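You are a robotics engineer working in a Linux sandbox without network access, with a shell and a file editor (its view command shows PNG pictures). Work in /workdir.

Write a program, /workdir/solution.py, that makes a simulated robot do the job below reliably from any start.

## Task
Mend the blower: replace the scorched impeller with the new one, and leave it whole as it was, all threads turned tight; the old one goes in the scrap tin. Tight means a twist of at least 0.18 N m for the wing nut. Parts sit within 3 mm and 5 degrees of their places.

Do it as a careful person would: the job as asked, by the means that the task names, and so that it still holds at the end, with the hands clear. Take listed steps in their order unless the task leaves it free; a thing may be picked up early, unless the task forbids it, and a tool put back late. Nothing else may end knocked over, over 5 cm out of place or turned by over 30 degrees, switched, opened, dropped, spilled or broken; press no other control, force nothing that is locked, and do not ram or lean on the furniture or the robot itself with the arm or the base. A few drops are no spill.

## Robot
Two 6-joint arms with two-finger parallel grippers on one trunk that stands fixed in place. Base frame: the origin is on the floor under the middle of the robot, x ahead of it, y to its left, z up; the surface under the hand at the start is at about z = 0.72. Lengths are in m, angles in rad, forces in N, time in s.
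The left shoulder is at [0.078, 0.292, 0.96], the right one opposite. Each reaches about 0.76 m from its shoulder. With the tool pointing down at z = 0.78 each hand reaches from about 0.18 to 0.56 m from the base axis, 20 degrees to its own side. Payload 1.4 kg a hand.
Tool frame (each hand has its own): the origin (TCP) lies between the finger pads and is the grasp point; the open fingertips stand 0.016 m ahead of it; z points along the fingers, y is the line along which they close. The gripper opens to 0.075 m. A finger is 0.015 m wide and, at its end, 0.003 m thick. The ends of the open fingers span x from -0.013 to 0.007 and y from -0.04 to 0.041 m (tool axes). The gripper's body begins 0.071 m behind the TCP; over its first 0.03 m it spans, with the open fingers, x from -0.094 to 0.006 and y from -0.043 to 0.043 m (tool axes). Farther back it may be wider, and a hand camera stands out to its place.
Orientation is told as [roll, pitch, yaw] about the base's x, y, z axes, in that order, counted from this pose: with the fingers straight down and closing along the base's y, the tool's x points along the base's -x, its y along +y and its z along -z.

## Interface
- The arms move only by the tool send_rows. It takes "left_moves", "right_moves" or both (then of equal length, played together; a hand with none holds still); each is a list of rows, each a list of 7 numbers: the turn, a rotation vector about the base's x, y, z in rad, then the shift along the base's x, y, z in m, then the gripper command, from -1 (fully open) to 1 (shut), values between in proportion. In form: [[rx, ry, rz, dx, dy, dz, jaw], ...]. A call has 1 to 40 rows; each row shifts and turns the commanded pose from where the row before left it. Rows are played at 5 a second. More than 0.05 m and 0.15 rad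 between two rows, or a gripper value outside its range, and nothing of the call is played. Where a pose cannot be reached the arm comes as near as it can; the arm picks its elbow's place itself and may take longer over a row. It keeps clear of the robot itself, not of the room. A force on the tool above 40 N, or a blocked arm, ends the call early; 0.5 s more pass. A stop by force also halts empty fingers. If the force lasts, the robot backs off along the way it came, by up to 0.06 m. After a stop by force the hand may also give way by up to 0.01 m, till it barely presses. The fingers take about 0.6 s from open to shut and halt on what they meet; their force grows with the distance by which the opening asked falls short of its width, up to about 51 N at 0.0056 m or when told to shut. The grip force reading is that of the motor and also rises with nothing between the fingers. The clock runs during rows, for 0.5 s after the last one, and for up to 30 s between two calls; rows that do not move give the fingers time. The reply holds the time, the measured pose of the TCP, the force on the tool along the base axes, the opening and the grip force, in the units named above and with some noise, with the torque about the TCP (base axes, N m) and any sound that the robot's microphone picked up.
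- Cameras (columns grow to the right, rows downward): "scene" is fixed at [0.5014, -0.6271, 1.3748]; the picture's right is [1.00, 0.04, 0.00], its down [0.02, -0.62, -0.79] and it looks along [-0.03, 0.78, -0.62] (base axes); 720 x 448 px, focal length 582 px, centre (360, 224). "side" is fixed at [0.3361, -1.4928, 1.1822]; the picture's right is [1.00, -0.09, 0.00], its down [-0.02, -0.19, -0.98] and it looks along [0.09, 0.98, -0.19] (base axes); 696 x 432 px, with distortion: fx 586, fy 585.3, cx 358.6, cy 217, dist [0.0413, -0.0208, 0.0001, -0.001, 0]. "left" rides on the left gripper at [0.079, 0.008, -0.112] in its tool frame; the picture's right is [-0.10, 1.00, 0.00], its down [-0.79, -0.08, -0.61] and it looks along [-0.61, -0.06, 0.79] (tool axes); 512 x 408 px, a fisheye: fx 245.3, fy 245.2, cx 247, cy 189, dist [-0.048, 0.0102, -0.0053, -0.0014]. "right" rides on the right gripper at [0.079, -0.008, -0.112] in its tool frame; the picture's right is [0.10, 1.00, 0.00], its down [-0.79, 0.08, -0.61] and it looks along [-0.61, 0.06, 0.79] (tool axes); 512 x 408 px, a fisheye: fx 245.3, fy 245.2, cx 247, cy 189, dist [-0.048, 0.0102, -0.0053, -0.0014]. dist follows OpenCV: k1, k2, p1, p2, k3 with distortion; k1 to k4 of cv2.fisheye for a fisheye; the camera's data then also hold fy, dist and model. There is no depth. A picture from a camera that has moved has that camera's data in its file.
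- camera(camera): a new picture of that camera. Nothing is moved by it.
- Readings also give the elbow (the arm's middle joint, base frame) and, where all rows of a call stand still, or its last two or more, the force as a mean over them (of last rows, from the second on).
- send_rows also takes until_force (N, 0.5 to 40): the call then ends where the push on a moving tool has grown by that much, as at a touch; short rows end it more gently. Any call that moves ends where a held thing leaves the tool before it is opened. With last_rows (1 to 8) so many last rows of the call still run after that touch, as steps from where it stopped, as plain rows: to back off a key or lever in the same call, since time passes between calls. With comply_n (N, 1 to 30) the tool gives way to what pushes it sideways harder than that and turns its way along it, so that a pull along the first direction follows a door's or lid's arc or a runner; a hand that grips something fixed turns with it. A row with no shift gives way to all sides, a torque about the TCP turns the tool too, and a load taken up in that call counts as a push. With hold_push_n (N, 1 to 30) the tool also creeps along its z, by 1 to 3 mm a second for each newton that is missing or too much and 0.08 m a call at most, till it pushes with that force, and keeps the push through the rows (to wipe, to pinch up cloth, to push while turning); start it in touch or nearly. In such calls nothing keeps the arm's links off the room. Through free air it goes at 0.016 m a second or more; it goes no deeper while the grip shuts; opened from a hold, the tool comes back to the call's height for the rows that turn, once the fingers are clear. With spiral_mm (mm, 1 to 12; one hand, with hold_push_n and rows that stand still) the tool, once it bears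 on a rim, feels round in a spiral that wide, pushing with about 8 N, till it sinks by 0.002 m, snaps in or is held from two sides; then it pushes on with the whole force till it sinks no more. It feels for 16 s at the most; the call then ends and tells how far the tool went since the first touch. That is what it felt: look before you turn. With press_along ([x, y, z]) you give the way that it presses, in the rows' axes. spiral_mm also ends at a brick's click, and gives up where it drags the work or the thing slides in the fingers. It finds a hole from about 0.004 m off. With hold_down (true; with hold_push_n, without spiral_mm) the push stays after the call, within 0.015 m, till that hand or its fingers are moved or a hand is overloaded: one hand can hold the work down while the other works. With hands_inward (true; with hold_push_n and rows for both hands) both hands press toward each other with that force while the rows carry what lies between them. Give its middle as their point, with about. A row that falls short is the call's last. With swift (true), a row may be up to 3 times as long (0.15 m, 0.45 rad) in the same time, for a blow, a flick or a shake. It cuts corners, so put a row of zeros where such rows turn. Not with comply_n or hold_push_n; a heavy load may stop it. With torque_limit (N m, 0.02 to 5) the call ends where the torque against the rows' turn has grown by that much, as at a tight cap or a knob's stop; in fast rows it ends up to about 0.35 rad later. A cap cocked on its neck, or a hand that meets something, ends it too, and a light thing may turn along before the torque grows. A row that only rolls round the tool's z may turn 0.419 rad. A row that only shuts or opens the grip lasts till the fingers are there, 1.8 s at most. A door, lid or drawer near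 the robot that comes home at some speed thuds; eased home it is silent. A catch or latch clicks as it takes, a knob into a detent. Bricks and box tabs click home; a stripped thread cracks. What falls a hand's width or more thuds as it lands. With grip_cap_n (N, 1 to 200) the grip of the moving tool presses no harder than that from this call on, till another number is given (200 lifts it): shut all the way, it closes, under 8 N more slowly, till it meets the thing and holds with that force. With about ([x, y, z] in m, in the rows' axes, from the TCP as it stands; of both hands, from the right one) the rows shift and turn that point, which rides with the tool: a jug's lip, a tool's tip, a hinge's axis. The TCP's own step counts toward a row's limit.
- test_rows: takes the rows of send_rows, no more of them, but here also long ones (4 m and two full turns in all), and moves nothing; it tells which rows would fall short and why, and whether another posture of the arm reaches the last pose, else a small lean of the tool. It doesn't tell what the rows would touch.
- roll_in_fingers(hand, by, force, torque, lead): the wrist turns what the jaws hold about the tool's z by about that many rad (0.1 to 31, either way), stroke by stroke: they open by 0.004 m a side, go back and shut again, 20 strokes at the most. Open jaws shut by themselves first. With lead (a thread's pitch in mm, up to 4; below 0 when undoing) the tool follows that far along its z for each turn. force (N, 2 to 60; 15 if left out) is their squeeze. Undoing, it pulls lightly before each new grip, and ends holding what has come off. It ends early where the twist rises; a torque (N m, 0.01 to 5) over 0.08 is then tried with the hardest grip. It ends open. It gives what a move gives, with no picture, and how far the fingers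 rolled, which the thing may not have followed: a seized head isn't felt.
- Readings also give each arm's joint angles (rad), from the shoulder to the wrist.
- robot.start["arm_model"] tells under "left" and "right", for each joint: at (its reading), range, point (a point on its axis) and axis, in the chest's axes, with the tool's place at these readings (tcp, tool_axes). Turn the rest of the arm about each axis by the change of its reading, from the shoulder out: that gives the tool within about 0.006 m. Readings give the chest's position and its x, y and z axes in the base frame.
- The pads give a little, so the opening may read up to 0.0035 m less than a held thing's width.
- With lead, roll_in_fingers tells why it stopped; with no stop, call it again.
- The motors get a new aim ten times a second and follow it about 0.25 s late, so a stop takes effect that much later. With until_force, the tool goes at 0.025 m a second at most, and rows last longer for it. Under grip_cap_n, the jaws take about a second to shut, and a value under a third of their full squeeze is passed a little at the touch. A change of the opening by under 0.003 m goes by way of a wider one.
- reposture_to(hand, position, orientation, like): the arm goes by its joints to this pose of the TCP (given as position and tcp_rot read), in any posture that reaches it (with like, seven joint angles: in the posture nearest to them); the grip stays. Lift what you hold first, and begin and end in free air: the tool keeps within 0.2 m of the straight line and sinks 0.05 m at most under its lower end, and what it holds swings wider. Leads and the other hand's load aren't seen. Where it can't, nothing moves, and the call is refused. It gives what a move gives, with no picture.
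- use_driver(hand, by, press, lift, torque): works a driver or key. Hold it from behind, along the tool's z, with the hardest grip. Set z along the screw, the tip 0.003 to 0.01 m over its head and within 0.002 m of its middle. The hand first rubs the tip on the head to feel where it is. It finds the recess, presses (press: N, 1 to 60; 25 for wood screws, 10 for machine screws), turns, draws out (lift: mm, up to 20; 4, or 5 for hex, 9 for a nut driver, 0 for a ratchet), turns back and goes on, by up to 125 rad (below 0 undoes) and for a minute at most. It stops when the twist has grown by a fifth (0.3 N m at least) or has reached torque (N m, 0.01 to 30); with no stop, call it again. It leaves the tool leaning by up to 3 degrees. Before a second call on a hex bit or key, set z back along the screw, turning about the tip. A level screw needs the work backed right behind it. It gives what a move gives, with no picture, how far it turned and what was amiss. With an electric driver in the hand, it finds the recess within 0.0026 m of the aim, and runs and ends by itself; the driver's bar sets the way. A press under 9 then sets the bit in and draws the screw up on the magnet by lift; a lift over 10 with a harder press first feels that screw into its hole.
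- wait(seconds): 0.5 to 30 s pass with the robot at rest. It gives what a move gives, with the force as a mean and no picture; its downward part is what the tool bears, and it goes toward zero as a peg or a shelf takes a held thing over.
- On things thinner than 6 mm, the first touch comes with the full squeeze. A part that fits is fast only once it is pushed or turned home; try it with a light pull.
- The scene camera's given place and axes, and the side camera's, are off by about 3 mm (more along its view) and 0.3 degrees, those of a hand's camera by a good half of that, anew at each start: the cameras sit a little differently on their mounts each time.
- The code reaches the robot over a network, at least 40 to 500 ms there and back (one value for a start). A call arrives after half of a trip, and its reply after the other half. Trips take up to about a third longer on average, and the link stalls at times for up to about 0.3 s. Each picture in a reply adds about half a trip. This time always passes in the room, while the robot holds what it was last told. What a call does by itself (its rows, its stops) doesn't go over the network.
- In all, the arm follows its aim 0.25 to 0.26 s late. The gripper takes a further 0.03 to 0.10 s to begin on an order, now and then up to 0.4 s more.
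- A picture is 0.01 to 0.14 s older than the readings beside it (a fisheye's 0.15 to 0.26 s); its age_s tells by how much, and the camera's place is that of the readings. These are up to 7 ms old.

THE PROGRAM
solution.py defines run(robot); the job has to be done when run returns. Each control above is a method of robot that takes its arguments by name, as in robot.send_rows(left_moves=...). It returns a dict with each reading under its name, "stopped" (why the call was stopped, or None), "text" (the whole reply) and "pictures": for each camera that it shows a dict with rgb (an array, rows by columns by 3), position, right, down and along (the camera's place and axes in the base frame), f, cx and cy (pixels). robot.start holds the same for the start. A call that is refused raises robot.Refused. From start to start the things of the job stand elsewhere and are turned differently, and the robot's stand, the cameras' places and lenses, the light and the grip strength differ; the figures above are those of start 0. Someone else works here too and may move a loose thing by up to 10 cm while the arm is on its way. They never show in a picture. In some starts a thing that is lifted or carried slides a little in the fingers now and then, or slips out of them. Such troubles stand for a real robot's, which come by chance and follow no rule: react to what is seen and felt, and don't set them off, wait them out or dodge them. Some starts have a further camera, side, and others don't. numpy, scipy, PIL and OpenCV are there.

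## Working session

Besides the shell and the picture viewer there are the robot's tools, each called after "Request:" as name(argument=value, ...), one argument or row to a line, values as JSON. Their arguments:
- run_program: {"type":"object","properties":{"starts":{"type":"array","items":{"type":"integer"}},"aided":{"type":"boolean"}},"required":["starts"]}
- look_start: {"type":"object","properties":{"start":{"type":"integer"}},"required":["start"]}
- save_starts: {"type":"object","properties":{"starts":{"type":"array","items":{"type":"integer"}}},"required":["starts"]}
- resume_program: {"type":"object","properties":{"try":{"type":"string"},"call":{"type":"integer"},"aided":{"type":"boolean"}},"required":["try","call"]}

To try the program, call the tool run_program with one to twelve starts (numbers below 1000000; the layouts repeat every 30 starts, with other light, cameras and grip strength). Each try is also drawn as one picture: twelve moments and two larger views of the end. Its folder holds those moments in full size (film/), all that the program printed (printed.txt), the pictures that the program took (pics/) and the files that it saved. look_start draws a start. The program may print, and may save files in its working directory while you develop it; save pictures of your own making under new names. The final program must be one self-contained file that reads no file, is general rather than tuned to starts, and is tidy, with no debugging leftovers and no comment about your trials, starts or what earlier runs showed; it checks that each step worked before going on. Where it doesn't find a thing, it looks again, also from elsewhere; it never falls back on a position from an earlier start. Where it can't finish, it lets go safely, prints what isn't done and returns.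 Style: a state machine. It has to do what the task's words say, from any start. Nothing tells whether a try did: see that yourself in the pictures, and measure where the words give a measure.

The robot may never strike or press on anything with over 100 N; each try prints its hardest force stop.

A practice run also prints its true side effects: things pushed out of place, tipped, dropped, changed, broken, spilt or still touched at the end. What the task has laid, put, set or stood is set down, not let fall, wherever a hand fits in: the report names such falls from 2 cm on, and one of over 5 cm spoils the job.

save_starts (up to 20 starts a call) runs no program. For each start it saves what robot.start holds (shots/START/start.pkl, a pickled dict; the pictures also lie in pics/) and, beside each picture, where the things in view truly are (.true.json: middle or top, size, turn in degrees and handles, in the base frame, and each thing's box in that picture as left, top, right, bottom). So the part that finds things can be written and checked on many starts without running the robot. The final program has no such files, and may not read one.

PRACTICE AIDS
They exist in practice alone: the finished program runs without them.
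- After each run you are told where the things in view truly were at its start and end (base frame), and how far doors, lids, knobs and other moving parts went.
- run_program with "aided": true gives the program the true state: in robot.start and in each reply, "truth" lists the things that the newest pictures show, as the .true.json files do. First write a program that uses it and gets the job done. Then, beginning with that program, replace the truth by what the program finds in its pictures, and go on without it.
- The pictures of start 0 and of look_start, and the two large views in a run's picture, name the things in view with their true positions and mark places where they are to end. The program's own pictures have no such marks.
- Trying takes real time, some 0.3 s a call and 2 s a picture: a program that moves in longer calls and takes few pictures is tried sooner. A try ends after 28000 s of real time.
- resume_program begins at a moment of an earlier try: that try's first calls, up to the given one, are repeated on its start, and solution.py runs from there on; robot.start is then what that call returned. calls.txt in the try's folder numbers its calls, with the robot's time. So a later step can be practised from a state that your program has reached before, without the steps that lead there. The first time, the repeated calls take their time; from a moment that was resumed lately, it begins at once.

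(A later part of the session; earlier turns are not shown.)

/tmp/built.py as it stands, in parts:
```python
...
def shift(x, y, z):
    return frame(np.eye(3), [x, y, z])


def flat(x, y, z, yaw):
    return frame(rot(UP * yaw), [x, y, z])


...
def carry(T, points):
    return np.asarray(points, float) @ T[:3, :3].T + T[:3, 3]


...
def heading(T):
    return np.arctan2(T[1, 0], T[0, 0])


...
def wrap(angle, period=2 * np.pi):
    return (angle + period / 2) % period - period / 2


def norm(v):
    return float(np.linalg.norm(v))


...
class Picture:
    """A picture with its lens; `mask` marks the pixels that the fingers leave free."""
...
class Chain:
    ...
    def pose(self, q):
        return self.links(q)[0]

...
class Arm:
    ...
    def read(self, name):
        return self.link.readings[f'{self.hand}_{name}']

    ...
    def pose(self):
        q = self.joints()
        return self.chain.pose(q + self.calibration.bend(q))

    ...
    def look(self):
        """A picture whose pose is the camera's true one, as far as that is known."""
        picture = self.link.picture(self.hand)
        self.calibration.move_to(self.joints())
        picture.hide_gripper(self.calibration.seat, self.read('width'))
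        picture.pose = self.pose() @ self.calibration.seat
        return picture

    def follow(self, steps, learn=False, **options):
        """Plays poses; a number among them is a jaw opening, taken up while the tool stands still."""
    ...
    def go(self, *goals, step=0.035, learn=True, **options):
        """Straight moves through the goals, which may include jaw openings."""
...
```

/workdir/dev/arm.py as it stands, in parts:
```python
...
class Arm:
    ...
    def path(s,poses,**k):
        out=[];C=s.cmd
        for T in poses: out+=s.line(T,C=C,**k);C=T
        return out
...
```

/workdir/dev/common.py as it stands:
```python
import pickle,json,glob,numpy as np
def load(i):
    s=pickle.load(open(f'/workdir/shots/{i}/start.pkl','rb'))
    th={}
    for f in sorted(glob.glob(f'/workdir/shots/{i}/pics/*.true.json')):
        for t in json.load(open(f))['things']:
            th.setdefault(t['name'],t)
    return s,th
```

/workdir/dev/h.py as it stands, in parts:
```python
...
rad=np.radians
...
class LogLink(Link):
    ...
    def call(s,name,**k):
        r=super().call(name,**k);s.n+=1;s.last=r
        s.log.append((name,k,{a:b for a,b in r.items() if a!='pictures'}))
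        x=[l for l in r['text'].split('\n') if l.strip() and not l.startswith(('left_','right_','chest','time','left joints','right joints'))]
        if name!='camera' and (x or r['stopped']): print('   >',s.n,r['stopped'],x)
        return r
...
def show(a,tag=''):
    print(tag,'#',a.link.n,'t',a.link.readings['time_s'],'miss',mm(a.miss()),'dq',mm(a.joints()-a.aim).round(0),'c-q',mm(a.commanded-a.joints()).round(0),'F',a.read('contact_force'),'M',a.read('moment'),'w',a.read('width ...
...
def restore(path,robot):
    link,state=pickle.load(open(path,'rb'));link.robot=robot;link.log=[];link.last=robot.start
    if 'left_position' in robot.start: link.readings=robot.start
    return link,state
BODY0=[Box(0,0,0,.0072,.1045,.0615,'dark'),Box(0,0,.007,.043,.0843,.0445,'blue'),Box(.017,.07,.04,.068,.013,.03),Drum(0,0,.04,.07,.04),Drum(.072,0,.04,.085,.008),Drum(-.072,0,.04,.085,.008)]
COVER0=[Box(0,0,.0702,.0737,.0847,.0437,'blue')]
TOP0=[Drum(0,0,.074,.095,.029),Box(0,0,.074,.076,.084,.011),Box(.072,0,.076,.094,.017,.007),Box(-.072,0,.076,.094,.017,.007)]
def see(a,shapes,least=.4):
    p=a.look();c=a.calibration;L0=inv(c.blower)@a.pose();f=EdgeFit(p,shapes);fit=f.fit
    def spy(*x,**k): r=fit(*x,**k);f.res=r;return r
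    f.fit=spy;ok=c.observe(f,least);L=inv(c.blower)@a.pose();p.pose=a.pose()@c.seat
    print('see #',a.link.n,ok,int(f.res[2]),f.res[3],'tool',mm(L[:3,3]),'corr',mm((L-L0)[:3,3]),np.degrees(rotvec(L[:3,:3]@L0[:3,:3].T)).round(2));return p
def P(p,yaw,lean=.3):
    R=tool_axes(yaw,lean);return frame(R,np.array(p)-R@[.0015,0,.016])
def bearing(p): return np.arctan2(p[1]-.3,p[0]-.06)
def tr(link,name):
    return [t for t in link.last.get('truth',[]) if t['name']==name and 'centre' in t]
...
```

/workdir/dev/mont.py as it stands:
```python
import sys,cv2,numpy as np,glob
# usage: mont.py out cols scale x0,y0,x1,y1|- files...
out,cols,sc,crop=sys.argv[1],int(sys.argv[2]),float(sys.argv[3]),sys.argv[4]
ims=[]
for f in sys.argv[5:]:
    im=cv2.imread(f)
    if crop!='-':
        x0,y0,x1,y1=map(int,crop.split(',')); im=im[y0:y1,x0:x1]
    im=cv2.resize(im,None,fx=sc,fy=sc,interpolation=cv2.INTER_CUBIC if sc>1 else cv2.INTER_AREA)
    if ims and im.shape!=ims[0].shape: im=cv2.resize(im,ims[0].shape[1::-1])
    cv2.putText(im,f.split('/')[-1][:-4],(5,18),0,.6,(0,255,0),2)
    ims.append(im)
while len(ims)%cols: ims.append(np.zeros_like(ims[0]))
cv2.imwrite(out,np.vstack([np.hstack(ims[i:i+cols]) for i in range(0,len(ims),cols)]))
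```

View /tmp/a.png

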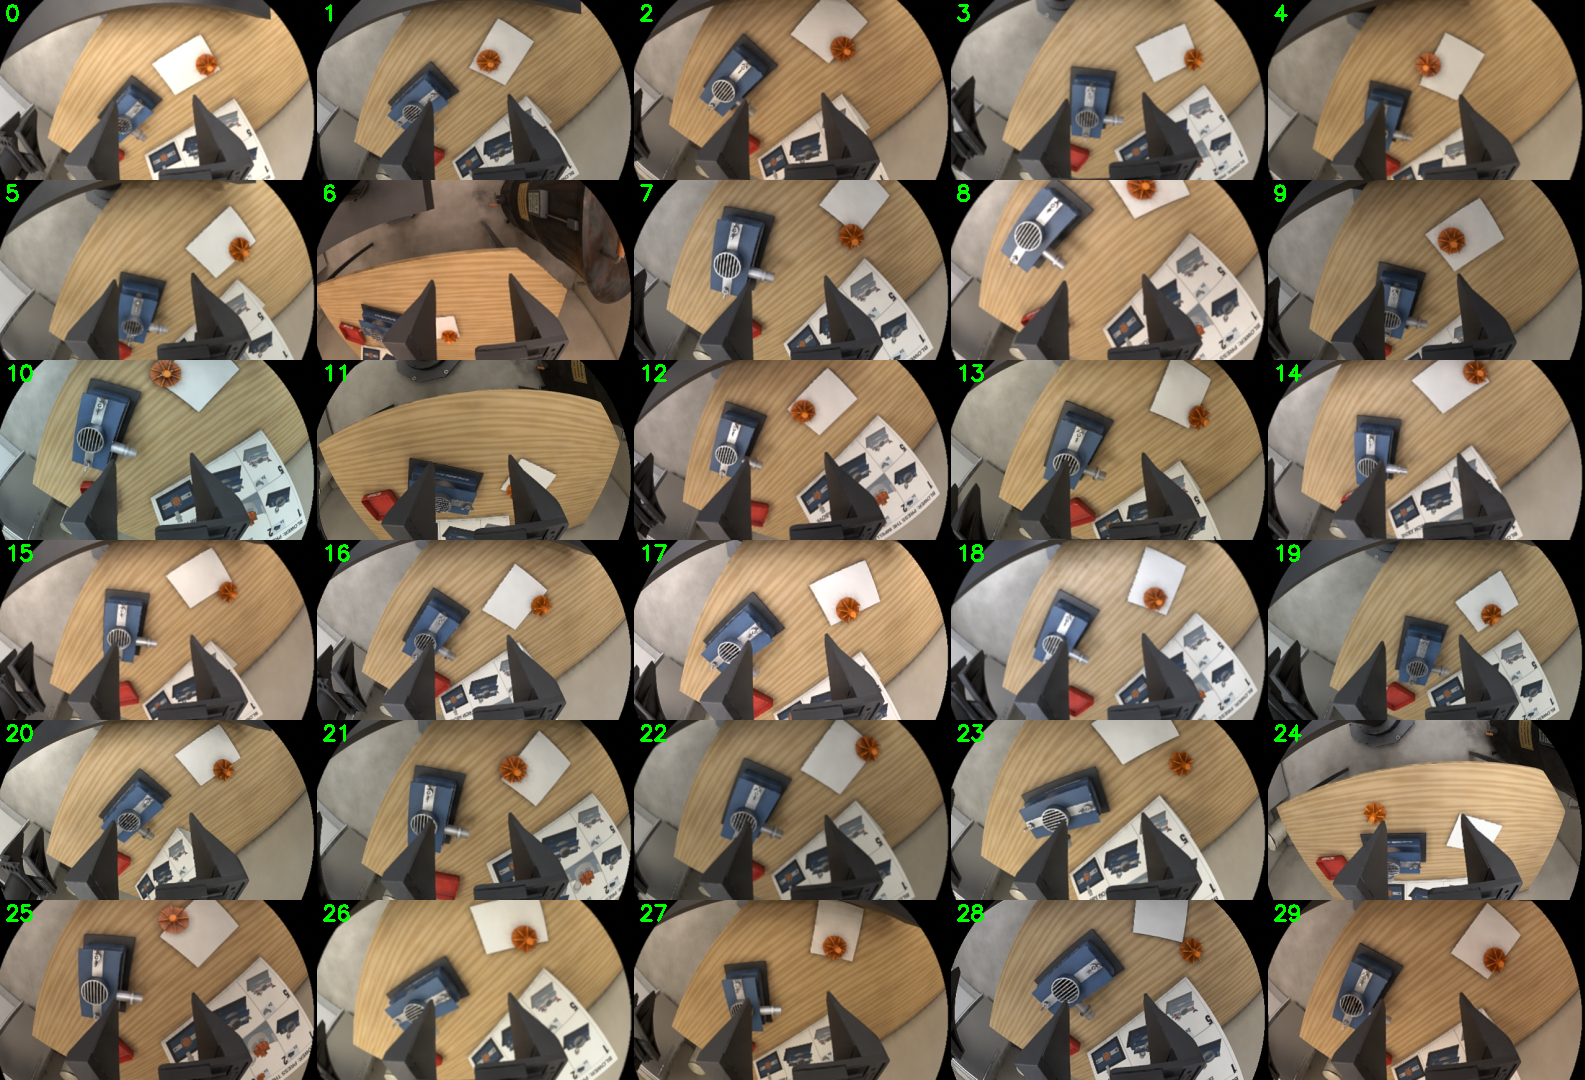

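```bash
cd /workdir
cat > solution.py <<'E'
import sys; sys.path.insert(0,'/workdir/dev')
from h import *
def run(robot):
    sys.stdout=open('out.txt','w',1)
    link,(a,r)=restore('/workdir/runs/014_start8/ck_guard_on.pkl',robot);c=a.calibration
    def PB(p,yaw,lean=.3): return P(carry(c.blower,p),yaw,lean)
    pics=[]
    def pic(tag=''):
        p=a.look();print('pic',link.n,tag);pics.append((tag,p.rgb.astype(np.uint8),p.pose,a.pose(),a.read('width'),link.last.get('truth')))
    ALL=BODY0+COVER0+TOP0
    def near(p): return min(tr(link,'wing nut'),key=lambda t:norm(np.array(t['centre'])-p))
    def TN(p):
        t=near(p);print('   T nut',t);return t
    def above(p,g,h=.08): return P(np.add(p,[.079*np.cos(g),.079*np.sin(g),h]),g,0)
    try:
        by=heading(c.blower);B0=flat(.339,.0573,.72,rad(-52))
        spot=np.array([.45,.272,.72]);g=rad(-25)
        a.go(P(spot+[0,0,.14],g),.04);see(a,ALL)
        for y,l,h in((g,.1,.06),(g+1.2,.1,.04),(g+1.57,.3,.02),(g+1.57,.55,.005),(g+.8,.55,.005)):
            a.go(P(spot+[0,0,h]-np.array([np.cos(y),np.sin(y),0])*(.03 if l>.5 else 0),y,l),.075);pic('view');a.go(shift(0,0,.03)@a.goal)
        for spot,g,h in(([.45,.272,.72],rad(-25),.11),([.462,.219,.72],rad(10),.05)):
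          spot=np.array(spot)
          for k in range(4):
            a.go(P(spot+[0,0,.06],g),.04);a.go(P(spot+[0,0,.002],g),step=.015);a.follow([0.],grip_cap_n=30);show(a,'grip')
            D=np.array([.28,.52,.72]) if h>.1 else np.array([.2,.55,.72]);f=bearing(D)
            a.go(P(spot+[0,0,.11],g),P(D+[0,0,.11],f),P(D+[0,0,h],f+.3*k));pic('held')
            a.follow([.03]);a.go(P(D+[0,0,.12],f));pic('dropped');t=TN(D);spot=np.r_[t['centre'][:2],.72];g=bearing(spot)+wrap(rad(t['yaw'])-bearing(spot),np.pi)
            a.go(above(spot,bearing(spot)));pic('above');a.go(P(spot+[0,0,.05],bearing(spot)+1,.2));pic('side')
            if t['tilt']>5: break
          a.go(shift(0,0,.07)@a.goal)
    finally: pickle.dump(link.log,open('log.pkl','wb'));pickle.dump(pics,open('pics.pkl','wb'))
E
```

```text
(no output)
```

Request:
resume_program(
  try="014_start8",
  call=344,
  aided=true,
)

```text
start 8: the program ran to its end; ended at 748 s after 91 calls; force stops 0; side effects: none; picture: runs/016_start8/film.png
truly, at the start (base frame, m): blower body middle [0.354, 0.069, 0.762], turned -52.0 degrees; blue fan cover middle [0.339, 0.057, 0.799], turned -52.0 degrees; finger guard middle [0.339, 0.057, 0.804], turned -52.0 degrees; impeller middle [0.27, 0.284, 0.747], turned 74.0 degrees; wing nut middle [0.294, 0.114, 0.805], turned -52.0 degrees; wing nut middle [0.383, 0.001, 0.805], turned -52.0 degrees; scorched impeller middle [0.339, 0.057, 0.787], turned -52.0 degrees; scrap tin top [0.657, -0.036, 0.724], turned -68.0 degrees; spares board middle [0.258, 0.308, 0.724], turned -62.0 degrees; leaflet middle [0.602, 0.366, 0.853], turned -37.0 degrees; scrap tin middle [0.657, -0.036, 0.737], turned -68.0 degrees
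truly, at the end (base frame, m): blower body middle [0.354, 0.069, 0.762], turned -52.0 degrees; blue fan cover middle [0.339, 0.057, 0.799], turned -52.0 degrees; finger guard middle [0.339, 0.057, 0.804], turned -52.0 degrees; impeller middle [0.339, 0.057, 0.787], turned 37.0 degrees; wing nut middle [0.198, 0.552, 0.729], turned 78.0 degrees; wing nut middle [0.273, 0.485, 0.726], turned -115.0 degrees; scorched impeller middle [0.657, -0.04, 0.743], turned 47.0 degrees; scrap tin top [0.658, -0.037, 0.724], turned -68.0 degrees; spares board middle [0.258, 0.308, 0.724], turned -62.0 degrees; leaflet middle [0.602, 0.366, 0.853], turned -37.0 degrees
```

```bash
cd /workdir; cut -c1-200 runs/016_start8/out.txt; P=runs/016_start8/pics; python3 dev/mont.py /tmp/a.png 5 2 175,0,325,200 $P/*.png
```

```text
see # 346 True 55 132 tool [-103.5  219.4  156.9] corr [-1.8 -0.1  0.5] [-0.18  0.04  0.28]
pic 348 view
pic 351 view
pic 354 view
pic 357 view
pic 360 view
grip # 364 t 631.7 miss [-1.5  0.9 -0.6] dq [-0. -1.  5. -1.  4.  0.] c-q [-2. 11.  0. -1. -0. -9.] F [-0.2, -0.9, 1.6] M [0.03, -0.03, 0.02] w 0.0132 g 26.4
pic 366 held
   > 367 None ['heard: thud']
pic 369 dropped
   T nut {'name': 'wing nut', 'centre': [0.281, 0.523, 0.729], 'size': [0.034, 0.014, 0.018], 'yaw': 45.0, 'tilt': 0, 'foot_top_z': [0.72, 0.738]}
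pic 371 above
pic 373 side
grip # 376 t 652.1 miss [ 0.1 -0.   0.1] dq [ 2. -1.  2. -3.  6.  6.] c-q [ 1. 12.  3. -2. -2. -1.] F [0.6, 2.1, 3.5] M [-0.1, 0.06, -0.08] w 0.0134 g 25.8
pic 378 held
   > 379 None ['heard: thud']
pic 381 dropped
   T nut {'name': 'wing nut', 'centre': [0.273, 0.485, 0.726], 'size': [0.034, 0.014, 0.018], 'yaw': -115.0, 'tilt': 122, 'foot_top_z': [0.715, 0.737]}
pic 383 above
pic 385 side
grip # 389 t 673.6 miss [ 0.1  0.6 -1.2] dq [ 1.  4. -2. -1.  6. -1.] c-q [ 2.  8.  5. -4. -0. -6.] F [-3.1, 0.8, 2.7] M [-0.01, -0.03, 0.02] w 0.0135 g 25.9
pic 391 held
pic 394 dropped
   T nut {'name': 'wing nut', 'centre': [0.197, 0.55, 0.729], 'size': [0.034, 0.014, 0.018], 'yaw': 53.0, 'tilt': 0, 'foot_top_z': [0.72, 0.738]}
pic 396 above
pic 398 side
grip # 401 t 695.5 miss [-1.1 -0.1  0.6] dq [-2. -4.  1.  4.  2. -3.] c-q [  1.  14.   6. -11.  -4.  -4.] F [0.2, -1.0, 4.0] M [-0.05, 0.0, 0.01] w 0.0134 g 26.8
pic 403 held
pic 406 dropped
   T nut {'name': 'wing nut', 'centre': [0.198, 0.552, 0.729], 'size': [0.034, 0.014, 0.018], 'yaw': 78.0, 'tilt': 0, 'foot_top_z': [0.72, 0.738]}
pic 408 above
pic 410 side
   > 412 None ["left hand out of reach, approached as far as the arm can: row 2 (row 2: the arm would meet the robot's body; short by 0.008 m and 0.0 rad)"]
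grip # 413 t 713.3 miss [-0.6 -2.  -1.6] dq [ 1.  2.  6. -5. -2. -5.] c-q [-1. -2. -6.  5.  2.  5.] F [0.1, 0.2, 0.3] M [-0.03, 0.04, -0.02] w 0.0 g 23.0
pic 415 held
pic 418 dropped
   T nut {'name': 'wing nut', 'centre': [0.198, 0.552, 0.729], 'size': [0.034, 0.014, 0.018], 'yaw': 78.0, 'tilt': 0, 'foot_top_z': [0.72, 0.738]}
pic 420 above
pic 422 side
   > 424 None ["left hand out of reach, approached as far as the arm can: row 2 (row 2: the arm would meet the robot's body; short by 0.013 m and 0.0 rad)"]
grip # 425 t 732.6 miss [-0.1 -1.2 -1.8] dq [-1.  6.  2. -4. -4.  2.] c-q [ 1. -6. -2.  4.  4. -2.] F [0.9, -0.1, -0.4] M [-0.02, -0.02, -0.01] w 0.0001 g 33.5
pic 427 held
pic 430 dropped
   T nut {'name': 'wing nut', 'centre': [0.198, 0.552, 0.729], 'size': [0.034, 0.014, 0.018], 'yaw': 78.0, 'tilt': 0, 'foot_top_z': [0.72, 0.738]}
pic 432 above
pic 434 side
```

View /tmp/a.png

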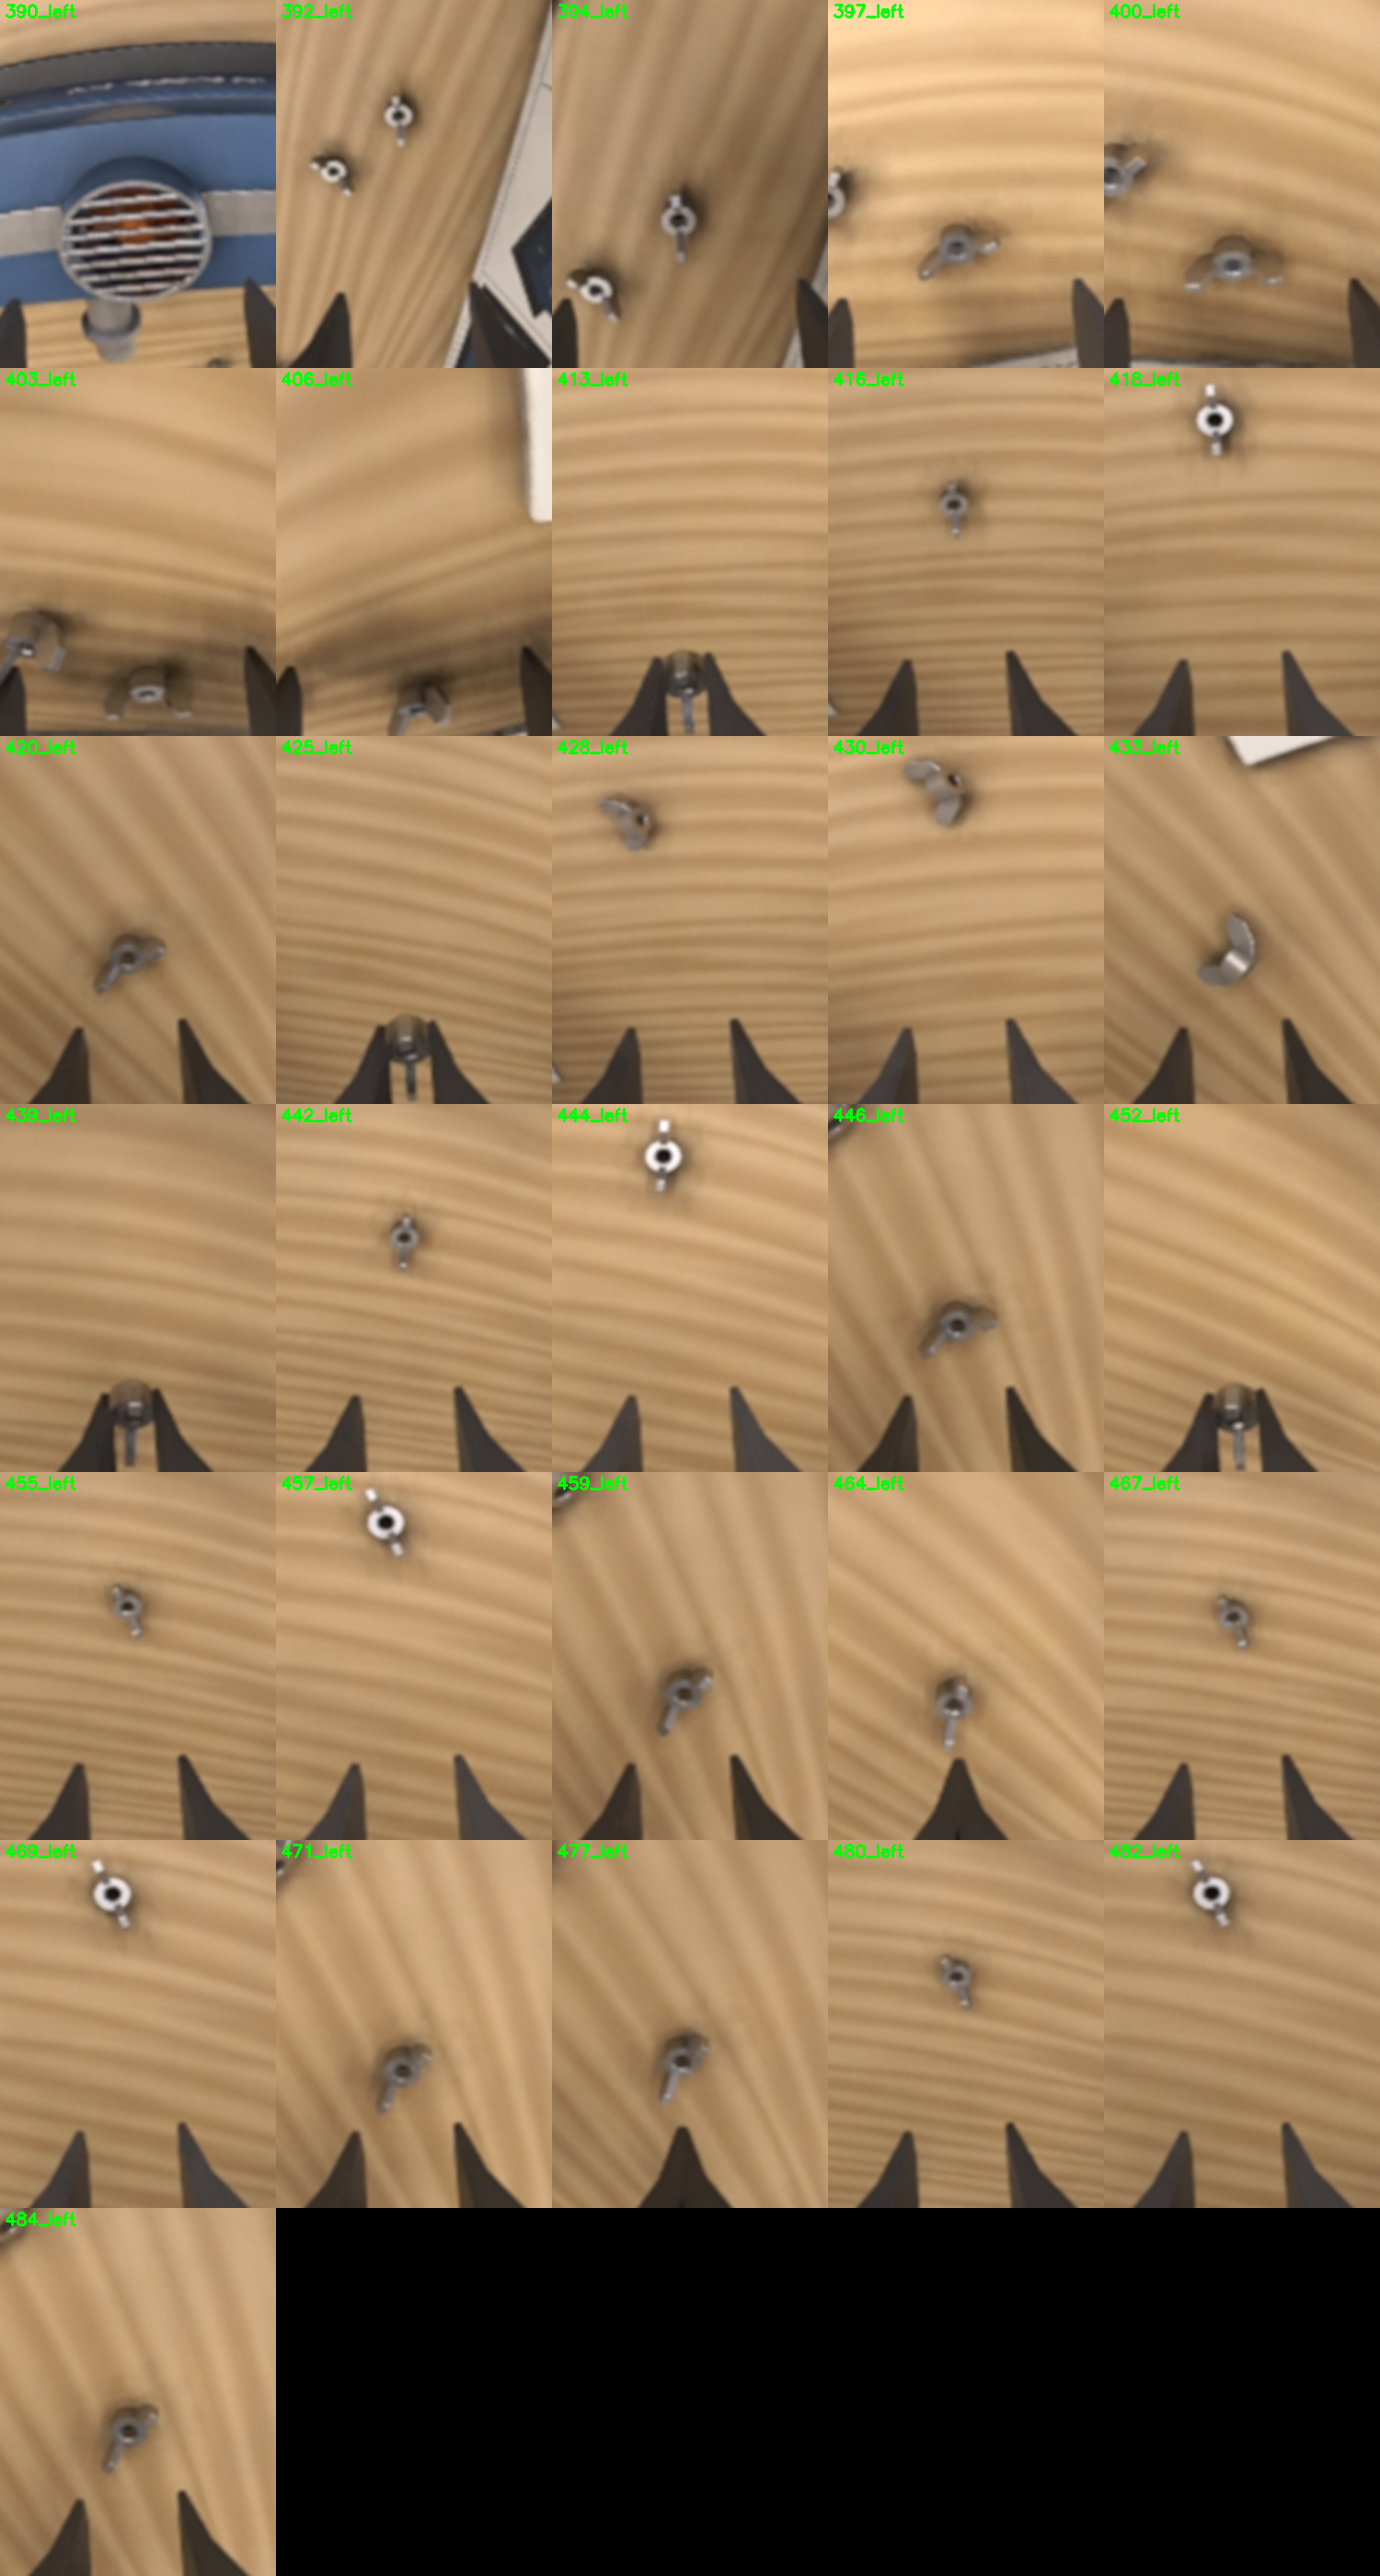

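```bash
cd /workdir/dev; cat > col1.py <<'E'
from h import *
from common import load
import json
WOOD=np.array([190,152,105.])
def wood(rgb):
    l=np.log(cv2.blur(rgb,(5,5))+2);a,b=l[...,0]-l[...,1],l[...,1]-l[...,2]
    m=(a+b>.35)&(a+b<1.1)&(b>.22)&(a<.55)&(rgb[...,0]>70)
    for _ in range(4):
        c=np.median(a[m]),np.median(b[m]);m=(np.hypot(a-c[0],b-c[1])<.09)&(rgb[...,0]>70)
    return np.median(rgb[m],0),m.mean()
H=np.zeros((400,500))
for i in range(30):
    s,th=load(i);p=Picture(s['pictures']['left']);w,n=wood(p.rgb);rgb=p.rgb*WOOD/w
    l=np.log(cv2.blur(rgb,(3,3))+2);a,b=l[...,0]-l[...,1],l[...,1]-l[...,2];m=(rgb.max(2)>45);m[290:]=0
    out=f'{i} {w} {n:.2f}'
    for t in json.load(open(f'/workdir/shots/{i}/pics/000_left.true.json'))['things']:
        if t['name'] in('spares board','impeller','scrap tin') and 'box' in t:
            x0,y0,x1,y1=np.array(t['box']).clip(0).astype(int);cx,cy=(x0+x1)//2,(y0+y1)//2;d=max(2,(x1-x0)//5);r=(slice(max(0,cy-d),cy+d),slice(max(0,cx-d),cx+d))
            if a[r].size: out+=f" | {t['name'][:6]} {np.median(a[r]):.2f} {np.median(b[r]):.2f} {np.median(rgb[r].mean(2)):.0f}"
    print(out)
    H+=np.histogram2d(b[m],a[m],[400,500],[[-.8,1.7],[-.8,2.3]])[0]
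im=cv2.applyColorMap((np.log1p(H)/np.log1p(H.max())*255).astype(np.uint8),cv2.COLORMAP_TURBO);im=cv2.resize(im,None,fx=2,fy=2)
for v in np.arange(-.6,2.2,.2):
    x=int((v+.8)/3.1*1000);y=int((v+.8)/2.5*800);cv2.putText(im,f'{v:.1f}',(x-10,12),0,.4,(255,255,255));cv2.putText(im,f'{v:.1f}',(0,y+4),0,.4,(255,255,255));im[::8,x]=255
    if y<800: im[y,::8]=255
cv2.imwrite('/tmp/a.png',im)
E
python3 col1.py
```

```text
0 [210. 171. 119.] 0.27 | impell 0.72 1.02 83 | spares 0.02 0.03 226
1 [156. 129.  90.] 0.28 | impell 0.73 1.19 91 | spares 0.07 0.07 225
2 [162. 126.  85.] 0.28 | impell 0.75 1.23 78 | spares 0.07 0.06 205 | scrap  1.13 0.29 87
3 [174. 146. 106.] 0.26 | impell 0.75 1.29 73 | spares 0.07 0.08 217
4 [164. 129.  86.] 0.30 | impell 0.66 0.78 93 | spares 0.05 0.06 227
5 [176. 147. 104.] 0.29 | impell 0.73 1.29 76 | spares 0.06 0.07 224
6 [199. 147.  96.] 0.18 | impell 0.75 1.51 78 | scrap  1.09 0.23 84
7 [155. 129.  93.] 0.28 | impell 0.81 1.35 70 | spares 0.07 0.07 205 | scrap  1.17 0.37 71
8 [188. 152. 109.] 0.27 | impell 0.70 0.95 84 | spares 0.20 0.30 150 | scrap  0.05 0.01 67
9 [133. 109.  77.] 0.32 | impell 0.72 1.04 86 | spares 0.07 0.07 214
10 [154. 144. 108.] 0.26 | impell 0.61 0.70 91 | spares 0.07 0.07 225
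11 [166. 136.  92.] 0.31 | impell 0.75 1.44 81 | spares 0.06 0.05 107 | scrap  1.11 0.24 95
12 [167. 132.  92.] 0.24 | impell 0.71 1.13 85 | spares 0.06 0.06 226
13 [158. 132.  90.] 0.26 | impell 0.83 1.71 57 | spares 0.07 0.07 212
14 [173. 145. 108.] 0.28 | impell 0.77 1.16 67 | spares 0.08 0.09 217 | scrap  0.38 0.13 98
15 [182. 145. 102.] 0.27 | impell 0.77 1.47 67 | spares 0.06 0.08 233
16 [170. 141. 103.] 0.27 | impell 0.77 1.57 70 | spares 0.06 0.08 237 | scrap  1.08 0.23 89
17 [201. 164. 121.] 0.29 | impell 0.76 1.25 76 | spares 0.06 0.08 223 | scrap  1.04 0.21 93
18 [181. 158. 125.] 0.25 | impell 0.72 0.89 81 | spares 0.08 0.11 214
19 [152. 132.  97.] 0.25 | impell 0.80 1.51 65 | spares 0.07 0.08 223
20 [163. 139. 100.] 0.27 | impell 0.77 1.20 62 | spares 0.08 0.09 222 | scrap  1.07 0.23 102
21 [152. 126.  88.] 0.25 | impell 0.74 1.21 90 | spares 0.06 0.07 224
22 [135. 112.  81.] 0.26 | impell 0.79 1.43 71 | spares 0.05 0.09 223
23 [162. 134.  96.] 0.27 | impell 0.77 1.56 62 | spares 0.05 0.08 214
24 [195. 164. 123.] 0.27 | impell 0.78 1.50 82 | spares 0.07 0.09 63
25 [150. 117.  80.] 0.26 | impell 0.55 0.54 104 | spares 0.06 0.07 228 | scrap  1.09 0.31 67
26 [187. 154. 104.] 0.28 | impell 0.74 1.21 81 | spares 0.08 0.08 202 | scrap  1.17 0.39 70
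27 [155. 120.  76.] 0.28 | impell 0.73 1.16 83 | spares 0.08 0.05 191 | scrap  0.93 0.41 64
28 [144. 121.  91.] 0.27 | impell 0.80 1.49 61 | spares 0.05 0.08 209 | scrap  1.15 0.35 73
29 [150. 113.  76.] 0.31 | impell 0.80 1.55 67 | spares 0.06 0.07 216 | scrap  1.14 0.39 68
```

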